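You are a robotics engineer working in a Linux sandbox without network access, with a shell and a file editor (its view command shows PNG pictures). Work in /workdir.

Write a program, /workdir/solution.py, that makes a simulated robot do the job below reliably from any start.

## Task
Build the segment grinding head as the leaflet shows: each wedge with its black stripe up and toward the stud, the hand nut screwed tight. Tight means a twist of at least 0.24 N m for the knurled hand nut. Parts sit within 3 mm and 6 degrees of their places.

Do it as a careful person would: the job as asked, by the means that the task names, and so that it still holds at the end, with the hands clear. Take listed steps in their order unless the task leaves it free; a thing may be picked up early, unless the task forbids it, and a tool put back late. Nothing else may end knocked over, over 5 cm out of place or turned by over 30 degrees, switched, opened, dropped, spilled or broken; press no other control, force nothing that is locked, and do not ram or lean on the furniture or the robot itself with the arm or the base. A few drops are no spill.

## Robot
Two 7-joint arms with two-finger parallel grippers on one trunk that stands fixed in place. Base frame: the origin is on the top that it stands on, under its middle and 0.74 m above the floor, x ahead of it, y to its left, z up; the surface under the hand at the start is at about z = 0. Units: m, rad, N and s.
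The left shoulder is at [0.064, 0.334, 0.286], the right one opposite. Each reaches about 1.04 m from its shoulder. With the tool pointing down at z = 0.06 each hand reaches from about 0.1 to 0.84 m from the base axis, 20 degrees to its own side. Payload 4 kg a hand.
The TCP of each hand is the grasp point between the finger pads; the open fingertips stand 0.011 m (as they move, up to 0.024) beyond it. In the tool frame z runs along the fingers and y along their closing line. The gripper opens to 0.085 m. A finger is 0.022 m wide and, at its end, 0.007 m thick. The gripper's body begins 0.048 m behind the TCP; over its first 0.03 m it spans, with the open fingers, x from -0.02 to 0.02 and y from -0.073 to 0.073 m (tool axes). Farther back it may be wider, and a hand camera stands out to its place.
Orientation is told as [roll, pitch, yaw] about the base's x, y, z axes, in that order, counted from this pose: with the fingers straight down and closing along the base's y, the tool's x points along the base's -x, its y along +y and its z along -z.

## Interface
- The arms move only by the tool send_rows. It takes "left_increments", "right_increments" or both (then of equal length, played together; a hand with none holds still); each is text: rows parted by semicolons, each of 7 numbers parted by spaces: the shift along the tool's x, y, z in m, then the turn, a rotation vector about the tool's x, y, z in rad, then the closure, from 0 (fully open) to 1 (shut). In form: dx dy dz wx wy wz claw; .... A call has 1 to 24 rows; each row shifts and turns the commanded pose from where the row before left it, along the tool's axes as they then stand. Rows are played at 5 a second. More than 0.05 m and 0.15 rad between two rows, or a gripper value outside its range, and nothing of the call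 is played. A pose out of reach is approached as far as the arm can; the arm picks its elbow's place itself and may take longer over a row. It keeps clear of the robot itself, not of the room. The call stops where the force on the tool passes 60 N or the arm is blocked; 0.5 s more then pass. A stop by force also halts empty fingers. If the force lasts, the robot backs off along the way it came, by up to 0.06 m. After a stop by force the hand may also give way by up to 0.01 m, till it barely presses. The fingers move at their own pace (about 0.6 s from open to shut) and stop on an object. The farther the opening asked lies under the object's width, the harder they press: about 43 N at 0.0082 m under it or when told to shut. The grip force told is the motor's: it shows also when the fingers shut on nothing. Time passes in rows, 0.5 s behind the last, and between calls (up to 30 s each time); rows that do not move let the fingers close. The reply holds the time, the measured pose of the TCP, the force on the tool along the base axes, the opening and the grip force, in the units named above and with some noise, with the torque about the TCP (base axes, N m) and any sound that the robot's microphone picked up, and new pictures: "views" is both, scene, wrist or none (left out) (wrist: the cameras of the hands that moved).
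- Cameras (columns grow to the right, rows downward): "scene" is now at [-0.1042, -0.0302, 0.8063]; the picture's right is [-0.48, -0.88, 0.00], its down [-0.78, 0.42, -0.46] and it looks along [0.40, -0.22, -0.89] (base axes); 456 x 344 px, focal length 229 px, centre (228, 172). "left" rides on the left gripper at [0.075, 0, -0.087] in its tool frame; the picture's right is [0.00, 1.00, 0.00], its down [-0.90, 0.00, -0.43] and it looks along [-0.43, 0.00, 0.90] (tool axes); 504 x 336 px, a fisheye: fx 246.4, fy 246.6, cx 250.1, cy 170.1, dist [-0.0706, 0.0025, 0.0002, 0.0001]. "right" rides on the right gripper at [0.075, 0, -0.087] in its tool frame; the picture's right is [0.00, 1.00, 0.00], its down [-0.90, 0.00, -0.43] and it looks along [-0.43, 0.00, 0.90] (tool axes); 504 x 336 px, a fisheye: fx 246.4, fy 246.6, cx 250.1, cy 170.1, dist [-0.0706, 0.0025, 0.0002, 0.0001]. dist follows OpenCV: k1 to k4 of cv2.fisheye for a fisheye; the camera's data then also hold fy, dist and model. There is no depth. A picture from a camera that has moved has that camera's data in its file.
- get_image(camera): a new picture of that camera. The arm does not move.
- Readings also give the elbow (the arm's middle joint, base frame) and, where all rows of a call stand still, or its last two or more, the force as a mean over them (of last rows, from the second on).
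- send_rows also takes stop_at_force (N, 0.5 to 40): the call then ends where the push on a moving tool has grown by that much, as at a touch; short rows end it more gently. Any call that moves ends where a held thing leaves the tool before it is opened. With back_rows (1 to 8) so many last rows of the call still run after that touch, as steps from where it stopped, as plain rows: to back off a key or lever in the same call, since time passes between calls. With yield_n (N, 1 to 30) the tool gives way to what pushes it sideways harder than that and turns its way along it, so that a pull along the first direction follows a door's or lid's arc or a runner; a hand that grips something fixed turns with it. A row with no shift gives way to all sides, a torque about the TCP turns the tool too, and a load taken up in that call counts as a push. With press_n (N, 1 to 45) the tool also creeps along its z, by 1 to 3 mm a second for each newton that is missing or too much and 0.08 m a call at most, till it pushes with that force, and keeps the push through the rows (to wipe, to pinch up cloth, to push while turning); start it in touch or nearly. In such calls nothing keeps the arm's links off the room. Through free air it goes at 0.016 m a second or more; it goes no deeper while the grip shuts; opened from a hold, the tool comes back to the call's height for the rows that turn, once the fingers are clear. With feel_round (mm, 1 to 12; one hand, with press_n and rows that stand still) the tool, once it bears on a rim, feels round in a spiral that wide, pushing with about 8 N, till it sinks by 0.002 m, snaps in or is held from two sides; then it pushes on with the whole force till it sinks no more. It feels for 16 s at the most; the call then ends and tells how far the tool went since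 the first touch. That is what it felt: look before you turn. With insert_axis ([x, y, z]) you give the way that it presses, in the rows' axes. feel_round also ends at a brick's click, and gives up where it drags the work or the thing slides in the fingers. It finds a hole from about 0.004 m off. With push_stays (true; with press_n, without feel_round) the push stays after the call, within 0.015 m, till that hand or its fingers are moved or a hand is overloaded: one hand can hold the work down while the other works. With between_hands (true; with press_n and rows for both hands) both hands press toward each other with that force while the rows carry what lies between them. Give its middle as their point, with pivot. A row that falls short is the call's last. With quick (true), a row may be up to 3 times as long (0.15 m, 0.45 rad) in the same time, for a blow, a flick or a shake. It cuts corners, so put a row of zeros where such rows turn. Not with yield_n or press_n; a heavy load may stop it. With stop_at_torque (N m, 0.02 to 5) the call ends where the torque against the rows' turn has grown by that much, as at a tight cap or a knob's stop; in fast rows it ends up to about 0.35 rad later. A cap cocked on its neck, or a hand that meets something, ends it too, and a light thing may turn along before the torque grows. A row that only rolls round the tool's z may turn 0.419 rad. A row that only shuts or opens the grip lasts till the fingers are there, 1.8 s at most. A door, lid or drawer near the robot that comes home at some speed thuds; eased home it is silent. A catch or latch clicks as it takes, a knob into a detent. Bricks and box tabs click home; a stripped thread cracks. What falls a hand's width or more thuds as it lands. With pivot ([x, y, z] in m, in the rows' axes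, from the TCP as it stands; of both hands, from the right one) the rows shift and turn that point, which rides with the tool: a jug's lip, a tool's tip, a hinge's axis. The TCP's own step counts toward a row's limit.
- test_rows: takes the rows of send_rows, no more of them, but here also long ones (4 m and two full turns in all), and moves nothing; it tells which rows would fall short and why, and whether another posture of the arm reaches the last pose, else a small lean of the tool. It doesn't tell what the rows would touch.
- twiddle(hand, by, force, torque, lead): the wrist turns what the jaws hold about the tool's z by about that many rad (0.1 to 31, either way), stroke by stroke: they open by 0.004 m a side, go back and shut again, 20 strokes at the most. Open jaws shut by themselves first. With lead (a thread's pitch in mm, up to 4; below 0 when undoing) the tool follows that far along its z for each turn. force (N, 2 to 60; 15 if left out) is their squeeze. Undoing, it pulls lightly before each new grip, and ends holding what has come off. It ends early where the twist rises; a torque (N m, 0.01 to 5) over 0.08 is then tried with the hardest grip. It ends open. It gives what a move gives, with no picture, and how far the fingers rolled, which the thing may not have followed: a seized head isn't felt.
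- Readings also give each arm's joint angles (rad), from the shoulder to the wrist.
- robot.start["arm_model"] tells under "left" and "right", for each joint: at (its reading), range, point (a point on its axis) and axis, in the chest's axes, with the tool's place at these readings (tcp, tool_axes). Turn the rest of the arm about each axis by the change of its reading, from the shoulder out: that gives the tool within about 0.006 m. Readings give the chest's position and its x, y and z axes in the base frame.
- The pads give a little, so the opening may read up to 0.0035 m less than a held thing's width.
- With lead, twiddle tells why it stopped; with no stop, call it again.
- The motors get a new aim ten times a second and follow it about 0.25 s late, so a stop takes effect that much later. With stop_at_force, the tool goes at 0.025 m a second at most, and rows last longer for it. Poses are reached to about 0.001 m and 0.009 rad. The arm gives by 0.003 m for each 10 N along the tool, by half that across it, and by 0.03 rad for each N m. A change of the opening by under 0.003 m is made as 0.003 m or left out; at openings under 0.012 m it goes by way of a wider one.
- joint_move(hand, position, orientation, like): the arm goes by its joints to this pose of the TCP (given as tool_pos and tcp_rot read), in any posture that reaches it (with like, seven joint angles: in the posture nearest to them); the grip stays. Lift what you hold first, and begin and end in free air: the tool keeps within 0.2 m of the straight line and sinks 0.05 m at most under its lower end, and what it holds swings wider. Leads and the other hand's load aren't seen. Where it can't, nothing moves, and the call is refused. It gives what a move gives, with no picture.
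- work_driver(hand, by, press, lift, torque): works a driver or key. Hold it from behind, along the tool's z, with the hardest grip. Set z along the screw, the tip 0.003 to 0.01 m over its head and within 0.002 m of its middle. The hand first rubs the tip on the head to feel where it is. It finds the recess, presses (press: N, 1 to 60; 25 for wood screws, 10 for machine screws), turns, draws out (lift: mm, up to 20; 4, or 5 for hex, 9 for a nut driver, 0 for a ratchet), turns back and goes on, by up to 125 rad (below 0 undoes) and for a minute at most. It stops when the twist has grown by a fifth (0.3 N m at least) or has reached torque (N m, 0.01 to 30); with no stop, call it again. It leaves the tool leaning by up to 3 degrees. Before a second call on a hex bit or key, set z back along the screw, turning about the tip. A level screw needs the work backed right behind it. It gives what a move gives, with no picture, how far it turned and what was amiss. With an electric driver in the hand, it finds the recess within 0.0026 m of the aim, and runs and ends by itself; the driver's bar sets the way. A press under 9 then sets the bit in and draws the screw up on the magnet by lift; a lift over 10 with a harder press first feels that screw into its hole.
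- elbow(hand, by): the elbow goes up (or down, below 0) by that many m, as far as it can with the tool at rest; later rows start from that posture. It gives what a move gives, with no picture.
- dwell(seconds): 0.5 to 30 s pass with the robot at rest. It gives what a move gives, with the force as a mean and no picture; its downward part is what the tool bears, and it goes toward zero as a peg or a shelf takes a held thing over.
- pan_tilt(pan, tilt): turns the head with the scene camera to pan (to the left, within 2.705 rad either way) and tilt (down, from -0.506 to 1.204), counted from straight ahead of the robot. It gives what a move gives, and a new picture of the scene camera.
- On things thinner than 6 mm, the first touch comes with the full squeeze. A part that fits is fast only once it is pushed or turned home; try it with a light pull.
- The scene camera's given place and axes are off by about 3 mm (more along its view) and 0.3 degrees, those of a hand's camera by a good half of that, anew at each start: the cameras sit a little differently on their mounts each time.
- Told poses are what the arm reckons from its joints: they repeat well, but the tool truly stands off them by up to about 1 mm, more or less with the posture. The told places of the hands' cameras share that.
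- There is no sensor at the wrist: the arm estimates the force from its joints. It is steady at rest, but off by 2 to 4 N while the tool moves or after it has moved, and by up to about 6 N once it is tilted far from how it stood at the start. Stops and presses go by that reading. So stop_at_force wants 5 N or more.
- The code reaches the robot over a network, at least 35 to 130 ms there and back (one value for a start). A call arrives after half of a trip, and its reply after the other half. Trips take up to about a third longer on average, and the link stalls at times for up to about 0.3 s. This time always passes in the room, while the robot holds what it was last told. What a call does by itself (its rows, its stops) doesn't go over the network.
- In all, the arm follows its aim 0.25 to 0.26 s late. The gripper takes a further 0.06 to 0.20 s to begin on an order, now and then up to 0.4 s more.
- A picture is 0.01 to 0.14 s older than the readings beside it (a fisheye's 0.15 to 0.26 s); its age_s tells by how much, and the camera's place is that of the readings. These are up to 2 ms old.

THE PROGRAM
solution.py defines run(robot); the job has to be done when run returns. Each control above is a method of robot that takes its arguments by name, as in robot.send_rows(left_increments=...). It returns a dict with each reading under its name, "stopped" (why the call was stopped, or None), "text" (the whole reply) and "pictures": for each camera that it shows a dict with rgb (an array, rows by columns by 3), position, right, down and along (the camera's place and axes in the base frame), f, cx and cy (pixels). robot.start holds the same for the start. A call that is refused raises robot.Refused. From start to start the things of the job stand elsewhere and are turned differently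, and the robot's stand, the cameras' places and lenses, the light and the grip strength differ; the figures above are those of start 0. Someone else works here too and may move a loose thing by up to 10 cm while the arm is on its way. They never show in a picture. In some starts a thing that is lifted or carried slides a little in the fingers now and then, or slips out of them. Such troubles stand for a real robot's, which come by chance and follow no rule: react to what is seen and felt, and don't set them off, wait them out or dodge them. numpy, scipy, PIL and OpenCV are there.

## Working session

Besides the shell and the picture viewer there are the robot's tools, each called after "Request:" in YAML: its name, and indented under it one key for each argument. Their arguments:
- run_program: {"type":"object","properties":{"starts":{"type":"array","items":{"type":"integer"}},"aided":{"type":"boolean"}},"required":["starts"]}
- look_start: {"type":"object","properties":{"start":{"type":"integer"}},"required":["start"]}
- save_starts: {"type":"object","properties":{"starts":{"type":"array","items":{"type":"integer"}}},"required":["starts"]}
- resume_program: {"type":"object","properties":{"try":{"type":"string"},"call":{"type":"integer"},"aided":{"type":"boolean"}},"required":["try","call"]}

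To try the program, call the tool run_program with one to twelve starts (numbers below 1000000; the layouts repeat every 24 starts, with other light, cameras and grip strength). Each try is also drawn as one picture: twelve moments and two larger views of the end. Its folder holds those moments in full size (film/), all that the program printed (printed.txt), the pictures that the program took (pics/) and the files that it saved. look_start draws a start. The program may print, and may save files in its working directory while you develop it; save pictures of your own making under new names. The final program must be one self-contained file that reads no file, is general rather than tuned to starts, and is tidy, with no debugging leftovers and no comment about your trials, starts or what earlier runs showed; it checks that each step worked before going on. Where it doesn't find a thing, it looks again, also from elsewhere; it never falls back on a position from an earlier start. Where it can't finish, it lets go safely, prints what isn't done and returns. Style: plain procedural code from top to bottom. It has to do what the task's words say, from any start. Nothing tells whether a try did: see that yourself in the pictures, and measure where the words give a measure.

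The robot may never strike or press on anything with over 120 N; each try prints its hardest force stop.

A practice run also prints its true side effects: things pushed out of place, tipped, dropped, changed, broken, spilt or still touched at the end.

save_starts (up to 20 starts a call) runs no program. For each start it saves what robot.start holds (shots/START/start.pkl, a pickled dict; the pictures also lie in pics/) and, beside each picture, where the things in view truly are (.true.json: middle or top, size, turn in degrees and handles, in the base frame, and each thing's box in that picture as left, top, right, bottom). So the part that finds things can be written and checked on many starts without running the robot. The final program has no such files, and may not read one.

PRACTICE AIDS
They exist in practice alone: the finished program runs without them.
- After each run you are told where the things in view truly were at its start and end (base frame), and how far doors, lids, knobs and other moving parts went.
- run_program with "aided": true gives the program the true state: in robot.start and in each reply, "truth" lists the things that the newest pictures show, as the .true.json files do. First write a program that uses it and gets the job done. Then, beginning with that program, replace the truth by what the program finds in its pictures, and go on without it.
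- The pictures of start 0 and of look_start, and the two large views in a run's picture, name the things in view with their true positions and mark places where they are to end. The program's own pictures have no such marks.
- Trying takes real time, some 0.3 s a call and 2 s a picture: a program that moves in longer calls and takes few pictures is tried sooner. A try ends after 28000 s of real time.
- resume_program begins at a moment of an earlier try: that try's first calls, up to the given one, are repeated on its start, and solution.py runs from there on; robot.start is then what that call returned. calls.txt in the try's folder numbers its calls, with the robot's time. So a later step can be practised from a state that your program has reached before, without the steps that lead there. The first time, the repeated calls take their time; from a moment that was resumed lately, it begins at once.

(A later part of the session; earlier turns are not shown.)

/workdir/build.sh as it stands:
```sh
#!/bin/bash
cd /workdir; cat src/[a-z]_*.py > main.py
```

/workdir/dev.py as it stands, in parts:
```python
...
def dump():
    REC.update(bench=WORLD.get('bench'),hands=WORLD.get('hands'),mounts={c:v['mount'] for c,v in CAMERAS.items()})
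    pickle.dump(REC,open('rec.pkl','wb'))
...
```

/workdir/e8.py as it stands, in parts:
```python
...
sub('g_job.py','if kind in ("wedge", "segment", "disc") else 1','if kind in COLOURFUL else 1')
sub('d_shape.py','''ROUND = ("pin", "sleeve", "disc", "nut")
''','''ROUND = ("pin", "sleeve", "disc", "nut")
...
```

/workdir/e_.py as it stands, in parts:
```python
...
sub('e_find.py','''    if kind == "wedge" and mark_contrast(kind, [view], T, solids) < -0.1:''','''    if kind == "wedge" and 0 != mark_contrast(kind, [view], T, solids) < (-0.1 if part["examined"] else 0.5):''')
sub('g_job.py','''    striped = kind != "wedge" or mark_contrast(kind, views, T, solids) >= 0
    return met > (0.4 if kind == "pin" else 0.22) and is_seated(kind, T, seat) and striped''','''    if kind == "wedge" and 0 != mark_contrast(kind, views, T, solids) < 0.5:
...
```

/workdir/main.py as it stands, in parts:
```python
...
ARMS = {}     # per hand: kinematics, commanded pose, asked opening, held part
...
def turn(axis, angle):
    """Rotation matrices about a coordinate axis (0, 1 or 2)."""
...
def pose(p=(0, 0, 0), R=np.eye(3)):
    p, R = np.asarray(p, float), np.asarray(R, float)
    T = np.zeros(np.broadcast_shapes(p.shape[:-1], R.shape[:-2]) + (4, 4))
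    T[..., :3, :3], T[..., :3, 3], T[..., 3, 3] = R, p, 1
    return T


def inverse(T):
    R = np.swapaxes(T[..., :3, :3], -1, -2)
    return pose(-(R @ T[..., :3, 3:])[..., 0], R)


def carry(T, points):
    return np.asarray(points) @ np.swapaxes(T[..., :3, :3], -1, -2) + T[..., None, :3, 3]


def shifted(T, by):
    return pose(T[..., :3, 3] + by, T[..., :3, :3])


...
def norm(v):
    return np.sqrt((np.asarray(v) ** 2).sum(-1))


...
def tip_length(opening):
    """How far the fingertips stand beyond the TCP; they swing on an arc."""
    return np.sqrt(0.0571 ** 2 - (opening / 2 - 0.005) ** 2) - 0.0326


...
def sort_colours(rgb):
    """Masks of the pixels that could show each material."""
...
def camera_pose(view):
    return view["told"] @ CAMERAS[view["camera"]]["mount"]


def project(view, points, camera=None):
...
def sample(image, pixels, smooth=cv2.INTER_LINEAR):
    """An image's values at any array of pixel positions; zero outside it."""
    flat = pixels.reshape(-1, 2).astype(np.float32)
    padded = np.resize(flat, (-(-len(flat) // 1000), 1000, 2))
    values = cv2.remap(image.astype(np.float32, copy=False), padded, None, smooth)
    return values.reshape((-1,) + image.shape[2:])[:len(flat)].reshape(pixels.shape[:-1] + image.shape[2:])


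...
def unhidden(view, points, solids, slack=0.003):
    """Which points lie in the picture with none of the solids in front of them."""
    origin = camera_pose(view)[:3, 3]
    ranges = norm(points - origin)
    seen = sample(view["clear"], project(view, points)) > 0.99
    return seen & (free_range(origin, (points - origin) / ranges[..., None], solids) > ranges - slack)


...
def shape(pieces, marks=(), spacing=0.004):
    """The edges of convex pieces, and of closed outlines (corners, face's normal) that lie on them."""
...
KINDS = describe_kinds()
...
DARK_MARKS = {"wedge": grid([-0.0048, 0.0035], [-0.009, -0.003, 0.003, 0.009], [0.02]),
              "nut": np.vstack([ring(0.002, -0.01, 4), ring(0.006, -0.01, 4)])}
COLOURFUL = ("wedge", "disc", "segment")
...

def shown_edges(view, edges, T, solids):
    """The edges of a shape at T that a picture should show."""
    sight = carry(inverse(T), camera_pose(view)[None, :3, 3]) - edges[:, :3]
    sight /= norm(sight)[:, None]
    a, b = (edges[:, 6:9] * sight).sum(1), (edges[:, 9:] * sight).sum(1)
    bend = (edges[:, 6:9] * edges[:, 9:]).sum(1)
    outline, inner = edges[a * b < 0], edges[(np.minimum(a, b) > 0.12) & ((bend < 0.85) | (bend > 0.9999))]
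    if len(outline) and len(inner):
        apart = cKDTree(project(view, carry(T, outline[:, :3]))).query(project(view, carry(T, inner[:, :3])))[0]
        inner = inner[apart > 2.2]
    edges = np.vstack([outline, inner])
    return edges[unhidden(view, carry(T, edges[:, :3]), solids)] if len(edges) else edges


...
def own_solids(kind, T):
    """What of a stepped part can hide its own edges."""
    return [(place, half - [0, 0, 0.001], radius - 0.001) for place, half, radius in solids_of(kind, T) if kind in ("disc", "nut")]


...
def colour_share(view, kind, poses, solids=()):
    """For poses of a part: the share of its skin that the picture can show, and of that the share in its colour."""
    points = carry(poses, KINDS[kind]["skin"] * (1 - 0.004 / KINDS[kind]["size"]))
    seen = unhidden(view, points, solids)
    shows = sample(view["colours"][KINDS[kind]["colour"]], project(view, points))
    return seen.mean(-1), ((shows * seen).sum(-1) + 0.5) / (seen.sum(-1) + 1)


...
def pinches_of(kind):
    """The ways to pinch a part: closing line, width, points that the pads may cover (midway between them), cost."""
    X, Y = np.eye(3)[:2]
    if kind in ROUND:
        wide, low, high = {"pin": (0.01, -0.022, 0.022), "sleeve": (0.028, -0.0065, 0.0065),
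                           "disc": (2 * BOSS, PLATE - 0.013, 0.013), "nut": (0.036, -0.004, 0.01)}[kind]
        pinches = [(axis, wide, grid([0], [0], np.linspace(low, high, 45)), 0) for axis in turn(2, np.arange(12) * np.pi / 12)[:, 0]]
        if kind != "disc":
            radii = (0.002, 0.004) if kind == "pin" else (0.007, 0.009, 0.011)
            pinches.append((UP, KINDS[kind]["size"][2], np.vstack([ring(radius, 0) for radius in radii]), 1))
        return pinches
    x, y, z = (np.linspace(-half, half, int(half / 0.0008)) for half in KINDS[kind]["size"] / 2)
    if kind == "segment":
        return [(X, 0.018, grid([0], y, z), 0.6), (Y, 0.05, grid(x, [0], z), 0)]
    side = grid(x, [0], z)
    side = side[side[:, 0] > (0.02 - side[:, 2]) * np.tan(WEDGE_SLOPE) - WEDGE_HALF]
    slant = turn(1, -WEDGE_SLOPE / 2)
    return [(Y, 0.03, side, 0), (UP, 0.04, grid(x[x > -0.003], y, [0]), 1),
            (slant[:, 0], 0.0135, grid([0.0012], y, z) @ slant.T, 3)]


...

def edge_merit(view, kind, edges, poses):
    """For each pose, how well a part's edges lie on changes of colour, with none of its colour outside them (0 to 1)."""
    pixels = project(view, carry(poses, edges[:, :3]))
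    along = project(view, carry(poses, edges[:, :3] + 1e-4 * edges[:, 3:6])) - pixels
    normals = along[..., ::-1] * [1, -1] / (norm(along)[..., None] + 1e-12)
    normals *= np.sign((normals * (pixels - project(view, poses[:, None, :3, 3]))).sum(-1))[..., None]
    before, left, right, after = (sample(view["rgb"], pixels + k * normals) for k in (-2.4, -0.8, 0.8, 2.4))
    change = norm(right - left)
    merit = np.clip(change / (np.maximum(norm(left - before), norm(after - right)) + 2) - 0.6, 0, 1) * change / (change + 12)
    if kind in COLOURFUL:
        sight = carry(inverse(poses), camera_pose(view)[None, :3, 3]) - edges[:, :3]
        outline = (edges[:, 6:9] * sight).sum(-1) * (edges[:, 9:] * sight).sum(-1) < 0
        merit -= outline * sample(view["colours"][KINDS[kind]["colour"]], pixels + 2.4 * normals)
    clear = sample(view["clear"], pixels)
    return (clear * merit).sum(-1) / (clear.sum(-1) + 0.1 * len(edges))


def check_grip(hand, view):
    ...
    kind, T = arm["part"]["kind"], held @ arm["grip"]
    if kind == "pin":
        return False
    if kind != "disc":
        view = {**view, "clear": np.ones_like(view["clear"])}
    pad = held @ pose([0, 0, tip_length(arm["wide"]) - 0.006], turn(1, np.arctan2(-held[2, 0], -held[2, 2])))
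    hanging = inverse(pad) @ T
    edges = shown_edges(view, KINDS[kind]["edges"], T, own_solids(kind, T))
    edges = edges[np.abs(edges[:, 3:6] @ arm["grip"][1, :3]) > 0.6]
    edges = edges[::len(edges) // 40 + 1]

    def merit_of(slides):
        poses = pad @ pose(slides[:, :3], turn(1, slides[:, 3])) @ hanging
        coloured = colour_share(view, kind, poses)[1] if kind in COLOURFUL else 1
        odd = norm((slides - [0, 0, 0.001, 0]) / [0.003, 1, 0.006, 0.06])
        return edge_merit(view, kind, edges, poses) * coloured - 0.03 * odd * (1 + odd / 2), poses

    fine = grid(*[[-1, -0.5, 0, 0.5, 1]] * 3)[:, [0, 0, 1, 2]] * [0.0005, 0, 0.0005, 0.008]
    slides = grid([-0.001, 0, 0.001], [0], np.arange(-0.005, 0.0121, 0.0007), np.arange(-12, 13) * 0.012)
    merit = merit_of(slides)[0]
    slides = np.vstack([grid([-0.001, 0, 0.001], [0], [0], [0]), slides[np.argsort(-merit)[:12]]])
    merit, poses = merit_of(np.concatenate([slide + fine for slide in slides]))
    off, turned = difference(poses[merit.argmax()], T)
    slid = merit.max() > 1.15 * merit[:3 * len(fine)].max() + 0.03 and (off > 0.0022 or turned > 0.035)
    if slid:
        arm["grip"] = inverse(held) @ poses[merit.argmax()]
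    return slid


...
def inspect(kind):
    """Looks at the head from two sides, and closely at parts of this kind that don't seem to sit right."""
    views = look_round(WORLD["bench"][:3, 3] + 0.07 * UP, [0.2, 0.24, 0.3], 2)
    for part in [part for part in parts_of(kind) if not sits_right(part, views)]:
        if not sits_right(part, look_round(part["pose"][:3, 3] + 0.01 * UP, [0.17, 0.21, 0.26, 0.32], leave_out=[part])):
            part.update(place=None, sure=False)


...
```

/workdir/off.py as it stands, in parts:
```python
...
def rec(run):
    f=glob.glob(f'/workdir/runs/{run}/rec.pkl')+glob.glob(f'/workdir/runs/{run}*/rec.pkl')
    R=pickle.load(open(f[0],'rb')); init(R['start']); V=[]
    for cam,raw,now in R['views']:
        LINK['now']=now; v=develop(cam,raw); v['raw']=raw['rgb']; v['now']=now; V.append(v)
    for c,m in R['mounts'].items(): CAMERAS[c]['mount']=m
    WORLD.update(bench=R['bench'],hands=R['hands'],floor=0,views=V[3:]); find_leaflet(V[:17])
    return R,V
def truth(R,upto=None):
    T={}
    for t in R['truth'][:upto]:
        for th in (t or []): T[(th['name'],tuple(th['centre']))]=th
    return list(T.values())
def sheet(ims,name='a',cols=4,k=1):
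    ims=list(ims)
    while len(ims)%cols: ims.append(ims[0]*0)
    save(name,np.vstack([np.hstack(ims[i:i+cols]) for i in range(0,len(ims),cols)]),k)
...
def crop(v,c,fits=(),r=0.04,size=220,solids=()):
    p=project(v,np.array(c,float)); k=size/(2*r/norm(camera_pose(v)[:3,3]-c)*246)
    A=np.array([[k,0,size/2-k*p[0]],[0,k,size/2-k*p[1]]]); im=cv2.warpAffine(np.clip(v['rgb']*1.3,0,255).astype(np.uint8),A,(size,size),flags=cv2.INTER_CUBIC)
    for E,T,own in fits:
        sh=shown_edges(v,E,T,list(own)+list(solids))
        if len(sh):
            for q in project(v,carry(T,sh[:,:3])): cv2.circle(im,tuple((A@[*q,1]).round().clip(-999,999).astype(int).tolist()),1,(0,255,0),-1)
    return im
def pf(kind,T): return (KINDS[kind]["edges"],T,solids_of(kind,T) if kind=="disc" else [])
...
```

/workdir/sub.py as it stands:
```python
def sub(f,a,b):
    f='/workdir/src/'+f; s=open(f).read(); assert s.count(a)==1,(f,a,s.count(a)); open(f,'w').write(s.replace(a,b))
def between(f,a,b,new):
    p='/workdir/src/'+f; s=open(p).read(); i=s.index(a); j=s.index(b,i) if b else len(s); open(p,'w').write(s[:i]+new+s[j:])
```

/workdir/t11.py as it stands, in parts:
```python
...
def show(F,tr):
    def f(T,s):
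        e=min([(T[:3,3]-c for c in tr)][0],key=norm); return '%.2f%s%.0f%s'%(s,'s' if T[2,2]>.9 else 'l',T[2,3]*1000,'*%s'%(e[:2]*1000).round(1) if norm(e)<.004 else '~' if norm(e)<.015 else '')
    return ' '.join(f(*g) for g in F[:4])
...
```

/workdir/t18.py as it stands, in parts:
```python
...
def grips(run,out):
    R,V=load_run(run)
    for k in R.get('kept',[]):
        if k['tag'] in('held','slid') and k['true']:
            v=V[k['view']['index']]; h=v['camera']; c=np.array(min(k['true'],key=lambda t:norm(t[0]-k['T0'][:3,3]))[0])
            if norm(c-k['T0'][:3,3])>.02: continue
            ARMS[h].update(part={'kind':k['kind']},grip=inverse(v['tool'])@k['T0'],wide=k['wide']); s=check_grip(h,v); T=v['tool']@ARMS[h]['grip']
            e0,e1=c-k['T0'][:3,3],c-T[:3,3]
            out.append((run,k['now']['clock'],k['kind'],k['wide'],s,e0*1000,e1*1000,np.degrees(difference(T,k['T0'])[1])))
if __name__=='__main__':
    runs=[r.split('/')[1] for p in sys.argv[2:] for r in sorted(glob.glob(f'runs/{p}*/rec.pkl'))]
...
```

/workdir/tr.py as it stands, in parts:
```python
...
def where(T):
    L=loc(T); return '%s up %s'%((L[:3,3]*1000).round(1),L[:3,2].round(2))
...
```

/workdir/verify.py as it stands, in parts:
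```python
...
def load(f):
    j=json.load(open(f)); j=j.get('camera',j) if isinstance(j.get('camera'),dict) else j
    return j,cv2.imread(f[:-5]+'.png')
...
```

View /workdir/view/a.png

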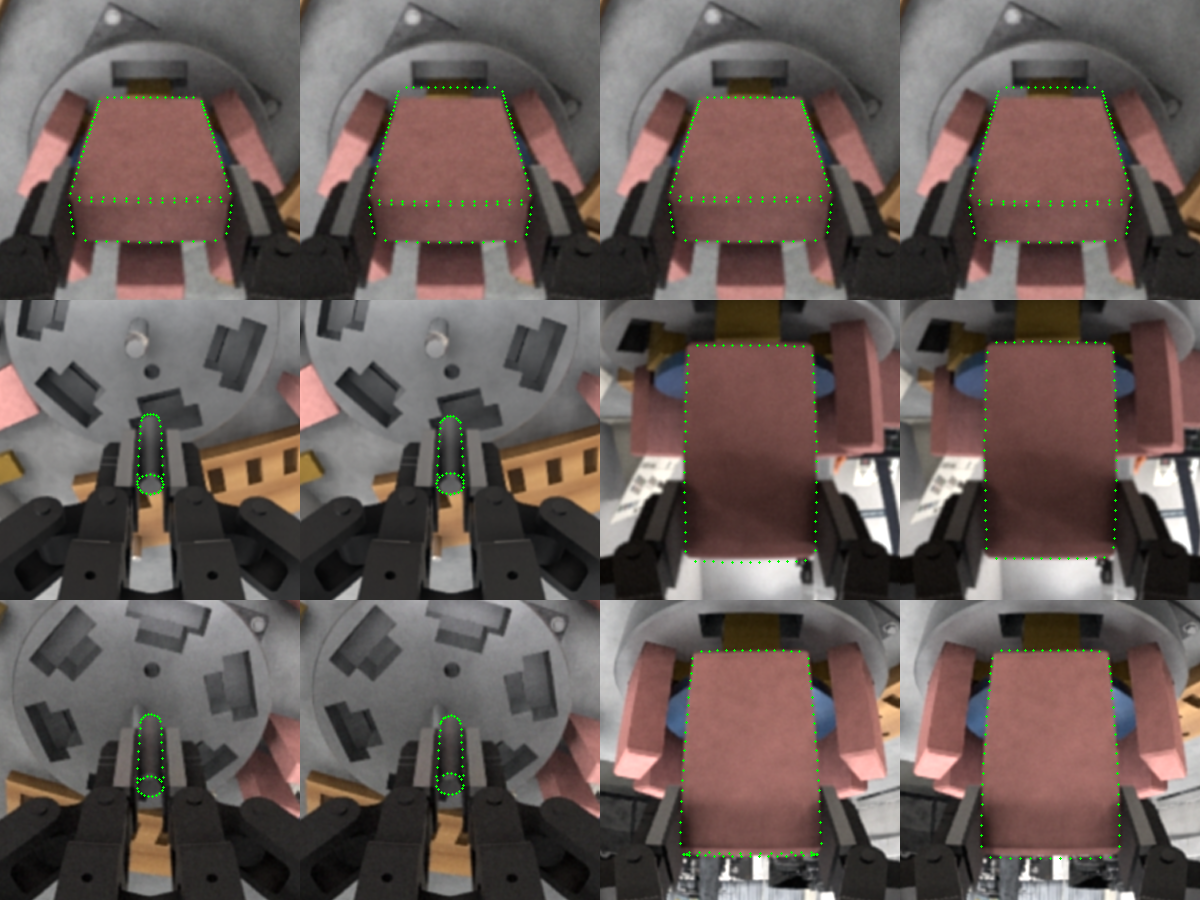

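```bash
cd /workdir; cat > t49.py <<'E'
"collect held views with truth"
from t18 import *
out=[]
for f in sorted(glob.glob('runs/02[6789]*/rec.pkl')+glob.glob('runs/030*/rec.pkl')+glob.glob('runs/032*/rec.pkl')):
    run=f.split('/')[1]; R=pickle.load(open(f,'rb'))
    if 'kept' not in R: continue
    prev=None
    for k in R['kept']:
        if k['tag']=='pick': first=None
        if k['tag'] in('held','slid') and k['true'] and k['kind']!='pin' and 'T0' in k:
            if first is None: first=inverse(k['view']['tool'])@k['T0']
            T0=k['view']['tool']@first
            c,y,t=min(k['true'],key=lambda t:norm(t[0]-T0[:3,3]))
            if norm(c-T0[:3,3])>.02: continue
            v=k['view']; v={**v,'rgb':v['rgb'].astype(np.float16),'clear':np.packbits(v['clear'])}
            out.append(dict(run=run,clock=k['now']['clock'],kind=k['kind'],wide=k['wide'],grip=first,view=v,c=np.array(c),tilt=t,yaw=y,mount=R['mounts'][v['camera']]))
print(len(out),{k:sum(o['kind']==k for o in out) for k in ORDER})
pickle.dump(out,open('view/held.pkl','wb'))
E
python t49.py; ls -la view/held.pkl; free -g | head -2
```

```text
1319 {'pin': 0, 'sleeve': 79, 'wedge': 530, 'disc': 72, 'segment': 571, 'nut': 67}
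-rw-r--r-- 1 agent agent 1371049787 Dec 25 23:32 view/held.pkl
               total        used        free      shared  buff/cache   available
Mem:               3           0           2           0           0           3
```

```bash
cd /workdir; python - <<'E'
import pickle
o=pickle.load(open('view/held.pkl','rb'))
for k in ('sleeve','wedge','disc','segment','nut'):
    with open(f'view/held_{k}.pkl','wb') as f:
        for x in o:
            if x['kind']==k: pickle.dump(x,f)
E
rm view/held.pkl
cat > t50.py <<'E'
"replay check_grip on the held views; error of the result against the truth"
from t18 import *
import sys,importlib
def items(kind):
    with open(f'view/held_{kind}.pkl','rb') as f:
        while True:
            try: o=pickle.load(f)
            except EOFError: return
            v=o['view']; v['rgb']=v['rgb'].astype(np.float32); v['clear']=np.unpackbits(v['clear']).reshape(v['rgb'].shape[:2])>0
            v['colours']=sort_colours(v['rgb']); CAMERAS[v['camera']]={'mount':o['mount']}; yield o
def err(o,grip):
    T=o['view']['tool']@grip; tl=np.degrees(np.arccos(np.clip(T[2,2],-1,1))); d=(o['c']-T[:3,3])*1000
    return norm(d[:2]),abs(d[2]),min(abs(o['tilt']-tl),abs(180-o['tilt']-tl))
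def trial(kind,fs,show=()):
    E={n:[] for n in ['none',*fs]}
    for o in items(kind):
        E['none'].append((*err(o,o['grip']),0)); h=o['view']['camera']
        for n,f in fs.items():
            ARMS[h]=dict(part={'kind':kind},grip=o['grip'],wide=o['wide']); s=f(h,o['view']); E[n].append((*err(o,ARMS[h]['grip']),s))
            e,e0=E[n][-1],E['none'][-1]
            if n in show and (e[0]>2.5 or e[1]>3.5 or e[2]>3.5): print('  ',n,o['run'],round(o['clock']),round(o['wide']*1000),np.round(e0[:3],1),np.round(e,1))
    for n,e in E.items():
        e=np.array(e); print(kind,n,len(e),'slid',int(e[:,3].sum()),'xy>2.5',(e[:,0]>2.5).sum(),'z>3.5',(e[:,1]>3.5).sum(),'tilt>2.5',(e[:,2]>2.5).sum(),'>4',(e[:,2]>4).sum(),'rms',np.sqrt((e[:,:3]**2).mean(0)).round(2))
import inspect
def variant(*pairs):
    src=inspect.getsource(M.edge_merit)+inspect.getsource(M.check_grip)
    for a,b in pairs:
        assert a in src,a; src=src.replace(a,b)
    g=dict(vars(M)); exec(src,g); return g['check_grip']
INSIDE=('''        merit -= outline * sample(view["colours"][KINDS[kind]["colour"]], pixels + 2.4 * normals)''',
'''        inside, outside = (sample(view["colours"][KINDS[kind]["colour"]], pixels + k * normals) for k in (-2.4, 2.4))
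        merit -= outline * (outside + 1 - inside)''')
INSIDE2=(INSIDE[0],INSIDE[1].replace("merit -= outline * (outside + 1 - inside)","merit = np.where(outline, merit * inside - outside, merit)"))
SIDES=('''    edges = edges[np.abs(edges[:, 3:6] @ arm["grip"][1, :3]) > 0.6]
    edges = edges[::len(edges) // 40 + 1]''','''    across = np.abs(edges[:, 3:6] @ arm["grip"][1, :3]) > 0.6
    sides = edges[~across]
    sides = sides[sample(clear, project(view, carry(T, sides[:, :3]))) > 0.5] if len(sides) else sides
    edges = np.vstack([edges[across][::across.sum() // 40 + 1], sides[::len(sides) // 20 + 1]])''')
CLEAR=('''    if kind != "disc":''','''    clear = view["clear"]
    if kind != "disc":''')
if __name__=='__main__':
    for kind in sys.argv[1:]:
        trial(kind,dict(now=M.check_grip,inside=variant(INSIDE),inside2=variant(INSIDE2),sides=variant(SIDES,CLEAR),both=variant(INSIDE,SIDES,CLEAR)))
E
(time timeout 570 python t50.py segment > view/o1.txt 2>&1) 2>&1 | grep real & (timeout 570 python t50.py wedge > view/o2.txt 2>&1); wait; cat view/o1.txt view/o2.txt
```

```text
real	4m8.523s
segment none 571 slid 0 xy>2.5 9 z>3.5 55 tilt>2.5 13 >4 9 rms [1.1  2.27 1.27]
segment now 571 slid 95 xy>2.5 11 z>3.5 28 tilt>2.5 21 >4 11 rms [1.12 1.47 1.42]
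segment inside 571 slid 92 xy>2.5 9 z>3.5 25 tilt>2.5 11 >4 8 rms [1.13 1.37 1.2 ]
segment inside2 571 slid 90 xy>2.5 10 z>3.5 26 tilt>2.5 16 >4 11 rms [1.11 1.44 1.39]
segment sides 571 slid 97 xy>2.5 8 z>3.5 21 tilt>2.5 19 >4 10 rms [1.09 1.29 1.31]
segment both 571 slid 90 xy>2.5 2 z>3.5 16 tilt>2.5 12 >4 7 rms [1.02 1.12 1.13]
wedge none 530 slid 0 xy>2.5 14 z>3.5 13 tilt>2.5 20 >4 12 rms [1.02 0.99 1.34]
wedge now 530 slid 49 xy>2.5 6 z>3.5 3 tilt>2.5 18 >4 12 rms [0.95 0.85 1.22]
wedge inside 530 slid 88 xy>2.5 10 z>3.5 37 tilt>2.5 47 >4 38 rms [1.04 1.96 1.59]
wedge inside2 530 slid 51 xy>2.5 6 z>3.5 4 tilt>2.5 21 >4 16 rms [0.96 0.88 1.29]
wedge sides 530 slid 47 xy>2.5 5 z>3.5 3 tilt>2.5 14 >4 11 rms [0.94 0.7  1.17]
wedge both 530 slid 73 xy>2.5 7 z>3.5 26 tilt>2.5 36 >4 28 rms [0.97 1.54 1.51]
```

```bash
cd /workdir; cat > t51.py <<'E'
from t50 import *
if sys.argv[1]=='a':
    for kind in ('disc','sleeve','nut'):
        trial(kind,dict(now=M.check_grip,sides=variant(SIDES,CLEAR),both=variant(INSIDE,SIDES,CLEAR)))
    trial('wedge',dict(sides=variant(SIDES,CLEAR)),['sides'])
else:
    MORE=(SIDES[0],SIDES[1].replace('// 20','// 40'))
    trial('segment',dict(both=variant(INSIDE,SIDES,CLEAR),more=variant(INSIDE,MORE,CLEAR)),['both'])
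E
(timeout 570 python t51.py a > view/o1.txt 2>&1) & (timeout 570 python t51.py b > view/o2.txt 2>&1); wait; cat view/o1.txt view/o2.txt
```

```text
disc none 72 slid 0 xy>2.5 0 z>3.5 5 tilt>2.5 0 >4 0 rms [0.9  1.33 0.26]
disc now 72 slid 7 xy>2.5 0 z>3.5 1 tilt>2.5 0 >4 0 rms [0.93 0.88 0.41]
disc sides 72 slid 8 xy>2.5 0 z>3.5 0 tilt>2.5 0 >4 0 rms [0.9  0.41 0.29]
disc both 72 slid 8 xy>2.5 0 z>3.5 0 tilt>2.5 0 >4 0 rms [0.9 0.4 0.3]
sleeve none 79 slid 0 xy>2.5 5 z>3.5 0 tilt>2.5 11 >4 11 rms [ 1.2   1.09 25.25]
sleeve now 79 slid 7 xy>2.5 5 z>3.5 4 tilt>2.5 11 >4 11 rms [ 1.28  2.56 25.14]
sleeve sides 79 slid 9 xy>2.5 6 z>3.5 5 tilt>2.5 11 >4 11 rms [ 1.26  2.88 25.11]
sleeve both 79 slid 9 xy>2.5 6 z>3.5 5 tilt>2.5 11 >4 11 rms [ 1.26  2.88 25.11]
nut none 67 slid 0 xy>2.5 0 z>3.5 3 tilt>2.5 0 >4 0 rms [0.87 1.29 0.52]
nut now 67 slid 3 xy>2.5 0 z>3.5 0 tilt>2.5 0 >4 0 rms [0.92 0.77 0.5 ]
nut sides 67 slid 3 xy>2.5 0 z>3.5 0 tilt>2.5 0 >4 0 rms [0.92 0.77 0.5 ]
nut both 67 slid 3 xy>2.5 0 z>3.5 0 tilt>2.5 0 >4 0 rms [0.92 0.77 0.5 ]
   sides 029_start64 355 30 [0.7 0.6 3.6] [0.9 3.5 1.3 1. ]
   sides 029_start64 358 30 [0.4 0.4 3.6] [0.4 0.4 3.6 0. ]
   sides 030_start89 604 30 [2.2 2.  7.3] [2.2 2.  7.3 0. ]
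   sides 030_start89 608 30 [2.2 2.  7.3] [2.2 2.  7.3 0. ]
   sides 030_start89 610 30 [2.2 2.  7.3] [2.2 2.  7.3 0. ]
   sides 030_start89 613 30 [2.2 2.  7.3] [2.2 2.  7.3 0. ]
   sides 030_start89 704 30 [2.  0.  6.9] [2.  0.  6.9 0. ]
   sides 030_start89 706 30 [2.1 0.2 6.9] [2.1 0.2 6.9 0. ]
   sides 030_start89 740 30 [3.  0.3 0.2] [1.6 3.9 1.4 1. ]
   sides 030_start89 743 30 [3.6 0.  0.2] [2.  3.7 0.8 1. ]
   sides 030_start89 853 30 [ 3.4  3.1 12.6] [0.6 0.5 4.8 1. ]
   sides 030_start89 856 30 [3.5 1.5 2.7] [0.2 0.6 4.5 1. ]
   sides 030_start98 474 30 [3.2 0.4 8.7] [2.9 3.1 8.7 1. ]
   sides 030_start98 476 30 [3.3 0.5 8.5] [3.3 0.5 8.5 0. ]
   sides 030_start98 478 30 [3.9 0.2 8.5] [3.9 0.2 8.5 0. ]
   sides 032_start115 336 30 [3.7 0.7 0.6] [3.7 0.7 0.6 0. ]
   sides 032_start124 401 30 [2.7 0.8 0.1] [2.7 0.8 0.1 0. ]
wedge none 530 slid 0 xy>2.5 14 z>3.5 13 tilt>2.5 20 >4 12 rms [1.02 0.99 1.34]
wedge sides 530 slid 47 xy>2.5 5 z>3.5 3 tilt>2.5 14 >4 11 rms [0.94 0.7  1.17]
   both 029_start64 704 50 [0.6 4.6 0.3] [0.6 4.6 0.3 0. ]
   both 029_start64 732 50 [0.5 6.1 0.4] [0.5 6.1 0.4 0. ]
   both 029_start64 734 50 [0.3 6.5 0.9] [0.3 6.5 0.9 0. ]
   both 029_start64 737 50 [1.2 6.2 0.4] [1.6 3.8 0.2 1. ]
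   both 029_start64 739 50 [0.7 7.  0.8] [0.7 7.  0.8 0. ]
   both 029_start67 510 50 [0.7 6.4 0.1] [0.7 3.9 1.1 1. ]
   both 029_start68 467 50 [2.9 0.7 0.1] [2.9 0.7 0.1 0. ]
   both 029_start73 502 50 [1.8 5.7 0.1] [1.8 5.7 0.1 0. ]
   both 029_start73 504 50 [2.2 6.6 0.1] [2.2 6.6 0.1 0. ]
   both 029_start73 840 50 [1.1 3.7 0.1] [1.1 3.7 0.1 0. ]
   both 029_start74 610 18 [ 4.1  2.5 10.5] [1.6 2.9 8.9 1. ]
   both 029_start74 645 18 [ 2.6 10.8  7.1] [2.4 4.9 5.5 1. ]
   both 029_start74 647 18 [ 2.3 11.9 12. ] [ 4.2  8.4 12.7  1. ]
   both 029_start74 650 18 [ 2.3 11.1 11.9] [ 2.2  5.2 13.7  1. ]
   both 030_start77 519 50 [0.1 3.7 0.2] [0.1 3.7 0.2 0. ]
   both 030_start77 522 50 [1.  3.6 0.2] [1.  3.6 0.2 0. ]
   both 030_start77 597 50 [1.5 4.3 0.3] [1.5 4.3 0.3 0. ]
   both 030_start77 599 50 [1.5 3.7 0.3] [1.5 3.7 0.3 0. ]
   both 032_start119 546 50 [0.6 0.5 0.2] [0.4 2.1 5.9 1. ]
   both 032_start119 556 50 [0.8 0.1 0.5] [0.6 1.7 3.9 1. ]
   both 032_start119 574 50 [0.2 1.5 0.3] [0.9 0.2 6.2 1. ]
   both 032_start121 601 50 [0.2 5.5 8.8] [0.8 0.8 6.  1. ]
   both 032_start121 606 50 [0.5 5.1 1. ] [0.6 1.  4.  1. ]
segment none 571 slid 0 xy>2.5 9 z>3.5 55 tilt>2.5 13 >4 9 rms [1.1  2.27 1.27]
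segment both 571 slid 90 xy>2.5 2 z>3.5 16 tilt>2.5 12 >4 7 rms [1.02 1.12 1.13]
segment more 571 slid 87 xy>2.5 5 z>3.5 17 tilt>2.5 10 >4 8 rms [1.04 1.2  1.11]
```

```bash
cd /workdir; cat > t51.py <<'E'
from t50 import *
f=variant(INSIDE,SIDES,CLEAR); ims=[]
for o in items('sleeve'):
    e=err(o,o['grip'])
    if e[2]>4: print(o['run'],round(o['clock']),round(o['wide']*1000),np.round(e,1),o['tilt'])
for o in items('segment'):
    if (o['run'][-3:],round(o['clock'])) in (('119',546),('t64',734),('t73',504)):
        v=o['view']; h=v['camera']; ARMS[h]=dict(part={'kind':'segment'},grip=o['grip'],wide=o['wide']); f(h,v)
        v={**v,'clear':np.ones_like(v['clear'])}
        ims+=[crop(v,o['c'],[pf('segment',v['tool']@g)],r=.06,size=400) for g in (o['grip'],ARMS[h]['grip'])]
sheet(ims[::2]+ims[1::2],cols=3)
E
python t51.py
```

```text
027_start49 240 28 [ 1.4  2.5 65.9] 24
027_start49 243 28 [ 1.1  2.6 65.9] 24
029_start73 172 28 [1.3 1.3 6.8] 7
029_start73 173 28 [1.8 1.  6.8] 7
032_start121 172 28 [ 2.9  0.5 67.9] 68
032_start121 174 28 [ 2.2  0.3 68.1] 69
032_start121 176 28 [ 2.7  0.1 68.1] 69
032_start121 182 28 [ 2.1  0.  68.9] 70
032_start121 208 28 [ 3.6  2.1 88.7] 89
032_start121 243 28 [ 3.5  1.7 86.9] 2
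032_start121 246 28 [ 2.9  2.  86.9] 2
```

View /workdir/view/a.png

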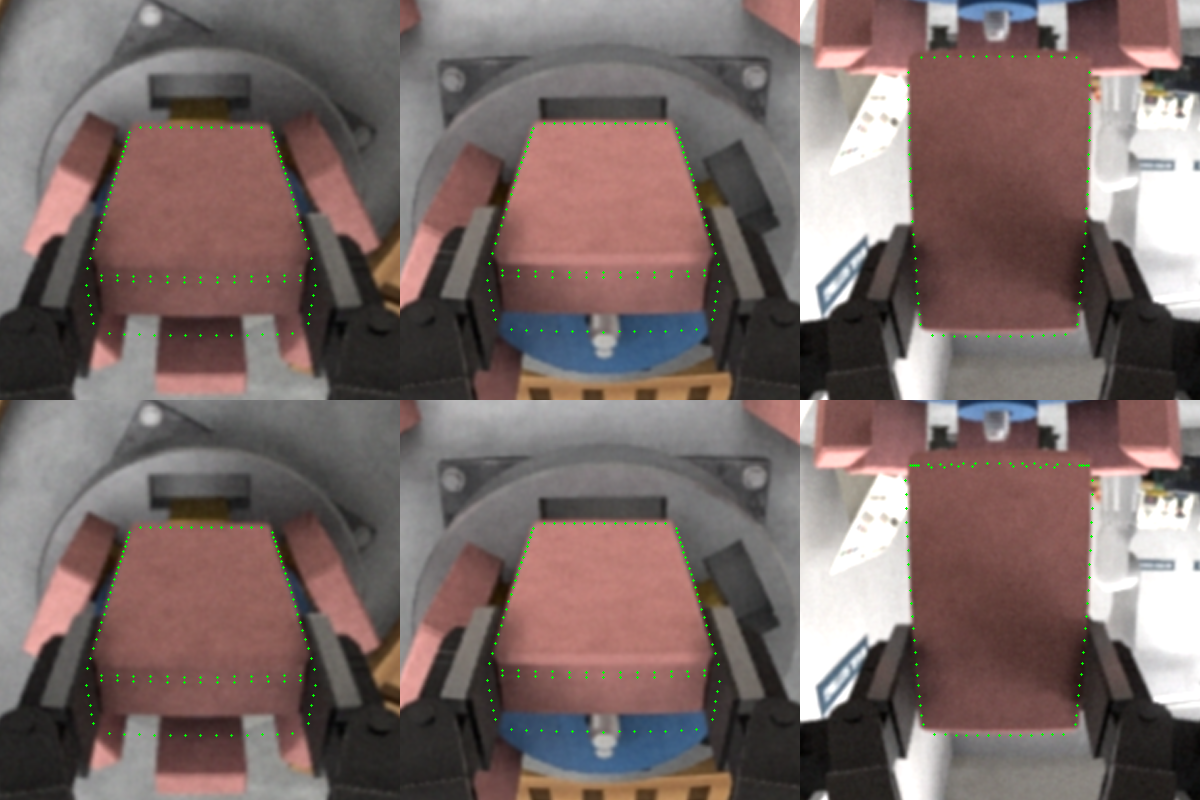

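```bash
cd /workdir; cat > t51.py <<'E'
from t50 import *
import itertools
src=inspect.getsource(M.edge_merit).replace(*INSIDE).replace("    clear = sample","    DBG.append((merit,outline))\n    clear = sample")
g=dict(vars(M)); g['DBG']=DBG=[]; exec(src,g)
for o in items('segment'):
    if (o['run'][-3:],round(o['clock'])) in (('t73',504),):
        v=o['view']; T=v['tool']@o['grip']; print((o['c']-T[:3,3])*1000,(T[:3,:3]).round(2))
        v={**v,'clear':np.ones_like(v['clear'])}
        E=shown_edges(v,KINDS['segment']['edges'],T,[]); E=E[np.abs(E[:,3:6]@o['grip'][1,:3])>.6]
        keys=E[:,[0,2]].round(4); U,inv=np.unique(keys,axis=0,return_inverse=True); print(U,np.bincount(inv))
        for dx,dz in itertools.product((0,-1,1,2,-2),(0,5,6,7)):
            P=shifted(T,-dz*.001*UP+dx*.001*T[:3,0]); m=g['edge_merit'](v,'segment',E,P[None]); a,ol=DBG[-1]
            print(dx,dz,m.round(2),np.round([a[0][inv==i].mean() for i in range(len(U))],2),colour_share(v,'segment',P)[1].round(2))
E
python t51.py
```

```text
[-1.199 -1.903 -6.594] [[ 0.01 -1.    0.  ]
 [ 1.    0.01  0.  ]
 [-0.   -0.    1.  ]]
[[-0.008  0.043]
 [ 0.008  0.043]
 [ 0.009 -0.042]
 [ 0.009  0.042]] [13 13 13 13]
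0 0 [-0.41] [-0.99  0.01 -0.84  0.04] 0.91
0 5 [0.05] [0.   0.19 0.01 0.  ] 0.98
0 6 [0.2] [0.61 0.   0.   0.26] 0.98
0 7 [0.04] [0.04 0.   0.   0.12] 0.98
-1 0 [-0.42] [-0.9   0.04 -1.    0.01] 0.88
-1 5 [0.2] [0.02 0.12 0.73 0.02] 0.98
-1 6 [0.22] [0.   0.42 0.57 0.  ] 0.98
-1 7 [0.17] [0.57 0.   0.11 0.08] 0.98
1 0 [-0.04] [-1.    0.07  0.77  0.01] 0.91
1 5 [0.25] [0.64 0.   0.   0.45] 0.98
1 6 [0.01] [ 0.02  0.02 -0.01  0.01] 0.98
1 7 [0.08] [ 0.    0.44 -0.08  0.  ] 0.98
2 0 [0.13] [0.05 0.   0.   0.5 ] 0.91
2 5 [0.] [ 0.01  0.14 -0.13  0.  ] 0.98
2 6 [-0.03] [ 0.    0.23 -0.41  0.03] 0.98
2 7 [-0.18] [ 0.01  0.   -0.79  0.  ] 0.98
-2 0 [-0.42] [-0.93  0.05 -1.    0.04] 0.88
-2 5 [-0.1] [ 0.02  0.   -0.88  0.42] 0.98
-2 6 [-0.04] [ 0.02  0.02 -0.33  0.1 ] 0.98
-2 7 [0.23] [0.   0.5  0.52 0.  ] 0.98
```

```bash
cd /workdir; cat > t51.py <<'E'
from t50 import *
FIX=[('def edge_merit(view, kind, edges, poses)','def edge_merit(view, kind, edges, T, poses)'),('carry(inverse(poses), camera_pose(view)','carry(inverse(T), camera_pose(view)'),('edge_merit(view, kind, edges, poses) *','edge_merit(view, kind, edges, T, poses) *')]
TH=('1.15 * merit[:3 * len(fine)].max() + 0.03','merit[:3 * len(fine)].max() + 0.05')
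if sys.argv[1]=='a':
    trial('wedge',dict(fix=variant(SIDES,CLEAR,*FIX),th=variant(SIDES,CLEAR,*FIX,TH)))
    trial('disc',dict(fix=variant(INSIDE,SIDES,CLEAR,*FIX),th=variant(INSIDE,SIDES,CLEAR,*FIX,TH)))
    trial('nut',dict(fix=variant(INSIDE,SIDES,CLEAR,*FIX),th=variant(INSIDE,SIDES,CLEAR,*FIX,TH)))
    trial('sleeve',dict(fix=variant(INSIDE,SIDES,CLEAR,*FIX),th=variant(INSIDE,SIDES,CLEAR,*FIX,TH)))
else:
    trial('segment',dict(fix=variant(INSIDE,SIDES,CLEAR,*FIX),th=variant(INSIDE,SIDES,CLEAR,*FIX,TH)),['th'])
E
(timeout 570 python t51.py a > view/o1.txt 2>&1) & (timeout 570 python t51.py b > view/o2.txt 2>&1); wait; cat view/o1.txt view/o2.txt | grep -v none
```

```text
wedge fix 530 slid 47 xy>2.5 5 z>3.5 3 tilt>2.5 14 >4 11 rms [0.94 0.7  1.17]
wedge th 530 slid 53 xy>2.5 4 z>3.5 3 tilt>2.5 15 >4 11 rms [0.93 0.67 1.16]
disc fix 72 slid 8 xy>2.5 0 z>3.5 0 tilt>2.5 0 >4 0 rms [0.9  0.39 0.27]
disc th 72 slid 8 xy>2.5 0 z>3.5 0 tilt>2.5 0 >4 0 rms [0.9  0.39 0.27]
nut fix 67 slid 3 xy>2.5 0 z>3.5 0 tilt>2.5 0 >4 0 rms [0.92 0.77 0.5 ]
nut th 67 slid 4 xy>2.5 0 z>3.5 0 tilt>2.5 0 >4 0 rms [0.94 0.81 0.5 ]
sleeve fix 79 slid 9 xy>2.5 6 z>3.5 5 tilt>2.5 11 >4 11 rms [ 1.26  2.88 25.11]
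sleeve th 79 slid 9 xy>2.5 6 z>3.5 5 tilt>2.5 11 >4 11 rms [ 1.26  2.88 25.11]
   th 029_start64 732 50 [0.5 6.1 0.4] [0.5 6.1 0.4 0. ]
   th 029_start64 734 50 [0.3 6.5 0.9] [0.3 6.5 0.9 0. ]
   th 029_start64 739 50 [0.7 7.  0.8] [0.7 7.  0.8 0. ]
   th 029_start68 467 50 [2.9 0.7 0.1] [2.9 0.7 0.1 0. ]
   th 029_start73 840 50 [1.1 3.7 0.1] [1.1 3.7 0.1 0. ]
   th 029_start74 610 18 [ 4.1  2.5 10.5] [1.6 2.9 8.9 1. ]
   th 029_start74 645 18 [ 2.6 10.8  7.1] [2.4 4.9 5.5 1. ]
   th 029_start74 647 18 [ 2.3 11.9 12. ] [ 4.2  8.4 12.7  1. ]
   th 029_start74 650 18 [ 2.3 11.1 11.9] [ 2.2  5.2 13.7  1. ]
   th 032_start119 556 50 [0.8 0.1 0.5] [0.6 1.7 3.9 1. ]
   th 032_start119 582 50 [0.6 0.3 0.4] [0.7 2.3 4.3 1. ]
   th 032_start121 601 50 [0.2 5.5 8.8] [0.8 0.8 6.  1. ]
   th 032_start121 606 50 [0.5 5.1 1. ] [0.6 1.  4.  1. ]
segment fix 571 slid 96 xy>2.5 2 z>3.5 7 tilt>2.5 11 >4 5 rms [1.02 0.95 1.09]
segment th 571 slid 99 xy>2.5 2 z>3.5 7 tilt>2.5 12 >4 6 rms [1.01 0.96 1.1 ]
```

```bash
cd /workdir; cat sub.py; python - <<'E'
from sub import *
between('g_job.py','def edge_merit','    def merit_of','''def edge_merit(view, kind, edges, outline, poses):
    """For each pose, how well a part's edges lie on changes of colour, with its own colour ending at its outline (up to 1)."""
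    pixels = project(view, carry(poses, edges[:, :3]))
    along = project(view, carry(poses, edges[:, :3] + 1e-4 * edges[:, 3:6])) - pixels
    normals = along[..., ::-1] * [1, -1] / (norm(along)[..., None] + 1e-12)
    normals *= np.sign((normals * (pixels - project(view, poses[:, None, :3, 3]))).sum(-1))[..., None]
    before, left, right, after = (sample(view["rgb"], pixels + k * normals) for k in (-2.4, -0.8, 0.8, 2.4))
    change = norm(right - left)
    merit = np.clip(change / (np.maximum(norm(left - before), norm(after - right)) + 2) - 0.6, 0, 1) * change / (change + 12)
    if kind in COLOURFUL:
        inside, outside = (sample(view["colours"][KINDS[kind]["colour"]], pixels + k * normals) for k in (-2.4, 2.4))
        merit -= outline * (outside + (1 - inside) * (kind not in DARK_MARKS))
    clear = sample(view["clear"], pixels)
    return (clear * merit).sum(-1) / (clear.sum(-1) + 0.1 * len(edges))


def check_grip(hand, view):
    """Finds anew how the held part sits in the fingers. Tells whether it has slid.

    A part slides mostly along its weight and turns about the pads. Edges along the closing line show that best,
    so they count most. A pin has none that can be relied on.
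    """
    arm, held = ARMS[hand], view["tool"]
    kind, T = arm["part"]["kind"], held @ arm["grip"]
    if kind == "pin":
        return False
    off_fingers = view["clear"]
    if kind != "disc":
        view = {**view, "clear": np.ones_like(off_fingers)}
    pad = held @ pose([0, 0, tip_length(arm["wide"]) - 0.006], turn(1, np.arctan2(-held[2, 0], -held[2, 2])))
    hanging = inverse(pad) @ T
    edges = shown_edges(view, KINDS[kind]["edges"], T, own_solids(kind, T))
    across = np.abs(edges[:, 3:6] @ arm["grip"][1, :3]) > 0.6
    sides = edges[~across & (sample(off_fingers, project(view, carry(T, edges[:, :3]))) > 0.5)]
    edges = np.vstack([edges[across][::across.sum() // 40 + 1], sides[::len(sides) // 20 + 1]])
    outline = np.prod(facing(view, edges, T), 0) < 0

''')
sub('g_job.py','edge_merit(view, kind, edges, poses) * coloured','edge_merit(view, kind, edges, outline, poses) * coloured')
sub('d_shape.py','''def shown_edges(view, edges, T, solids):
    """The edges of a shape at T that a picture should show."""
    sight = carry(inverse(T), camera_pose(view)[None, :3, 3]) - edges[:, :3]
    sight /= norm(sight)[:, None]
    a, b = (edges[:, 6:9] * sight).sum(1), (edges[:, 9:] * sight).sum(1)
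''','''def facing(view, edges, T):
    """How squarely the camera sees each of the two faces at the edges of a shape at T (-1 to 1)."""
    sight = carry(inverse(T), camera_pose(view)[None, :3, 3]) - edges[:, :3]
    sight /= norm(sight)[:, None]
    return (edges[:, 6:9] * sight).sum(1), (edges[:, 9:] * sight).sum(1)


def shown_edges(view, edges, T, solids):
    """The edges of a shape at T that a picture should show."""
    a, b = facing(view, edges, T)
''')
E
./build.sh; grep -n "def merit_of" -A3 main.py | head; cat > t51.py <<'E'
from t50 import *
for k in sys.argv[1:]: trial(k,dict(now=M.check_grip))
E
(timeout 570 python t51.py segment sleeve > view/o1.txt 2>&1) & (timeout 570 python t51.py wedge disc nut > view/o2.txt 2>&1); wait; cat view/o1.txt view/o2.txt | grep -v none
```

```text
def sub(f,a,b):
    f='/workdir/src/'+f; s=open(f).read(); assert s.count(a)==1,(f,a,s.count(a)); open(f,'w').write(s.replace(a,b))
def between(f,a,b,new):
    p='/workdir/src/'+f; s=open(p).read(); i=s.index(a); j=s.index(b,i) if b else len(s); open(p,'w').write(s[:i]+new+s[j:])
1914:    def merit_of(slides):
1915-        poses = pad @ pose(slides[:, :3], turn(1, slides[:, 3])) @ hanging
1916-        coloured = colour_share(view, kind, poses)[1] if kind in COLOURFUL else 1
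1917-        odd = norm((slides - [0, 0, 0.001, 0]) / [0.003, 1, 0.006, 0.06])
segment now 571 slid 96 xy>2.5 2 z>3.5 7 tilt>2.5 11 >4 5 rms [1.02 0.95 1.09]
sleeve now 79 slid 9 xy>2.5 6 z>3.5 5 tilt>2.5 11 >4 11 rms [ 1.26  2.88 25.11]
wedge now 530 slid 47 xy>2.5 5 z>3.5 3 tilt>2.5 14 >4 11 rms [0.94 0.7  1.17]
disc now 72 slid 8 xy>2.5 0 z>3.5 0 tilt>2.5 0 >4 0 rms [0.9  0.39 0.27]
nut now 67 slid 3 xy>2.5 0 z>3.5 0 tilt>2.5 0 >4 0 rms [0.92 0.77 0.5 ]
```

```bash
cd /workdir; cat t18.py | head -20; cat > t52.py <<'E'
from t18 import *
R,V=rec('032_start121'); c=np.array([0.431,-0.52,0.011])
t=[t for t in truth(R,20) if 'sleeve' in t['name']]; print(t[0])
k=[k for k in R['kept'] if k['tag']=='pick' and k['kind']=='sleeve'][0]
vs=sorted([v for v in V[3:17] if unhidden(v,c[None],[])[0]],key=lambda v:norm(v['told'][:3,3]-c))[:5]+[k['view']]
sheet([crop(v,c,[],r=.035,size=200) for v in vs]+[crop(v,c,[pf('sleeve',k['T'])],r=.035,size=200) for v in vs],cols=6)
E
python t52.py
```

```text
"replays the examine calls and grip checks of recorded runs"
from off import *
NAMES=dict(pin='drive pin',sleeve='nylon sleeve',wedge='brass wedge',disc='clamp disc',segment='grinding segment',nut='hand nut')
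def load_run(run):
    R,V=rec(run); WORLD['mirages']=[]; return R,V
def true_at(R,i,kind,p):
    ts=[t for T in R['truth'][max(0,i-3):i+1] for t in T or [] if NAMES[kind] in t['name']]
    return min(ts,key=lambda t:norm(t['centre']-p)) if ts else None
def examines(run):
    R,V=load_run(run); groups={}
    for k in R.get('kept',[]):
        if k['tag']=='identify': groups.setdefault(k['now']['clock'],[]).append(k)
    for c,g in groups.items():
        k=g[0]; WORLD.update(parts=k['parts'],bench=k['bench']); idx=sorted({x['view']['index'] for x in g}); views=[V[i] for i in idx]
        t=true_at(R,idx[-1]-2,k['kind'],k['T'][:3,3])
        if t is None or norm(V[idx[0]]['told'][:3,3]-k['T'][:3,3])>.33: continue
        T,s=identify(k['kind'],clues_for(k['kind'],views),k['T'][:3,3])
        print(run,c,k['kind'],'%.2f'%s,*(() if T is None else (((t['centre']-T[:3,3])*1000).round(1),'tilt',t['tilt'],round(np.degrees(np.arccos(T[2,2]))),'dyaw',round(np.degrees(wrap(np.radians(t['yaw']-yaw(T))))))))
def grips(run,out):
    R,V=load_run(run)
{'name': 'nylon sleeve', 'centre': [0.431, -0.52, 0.011], 'size': [0.028, 0.028, 0.013], 'yaw': 150.0, 'tilt': 22, 'foot_top_z': [-0.002, 0.025]}
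```

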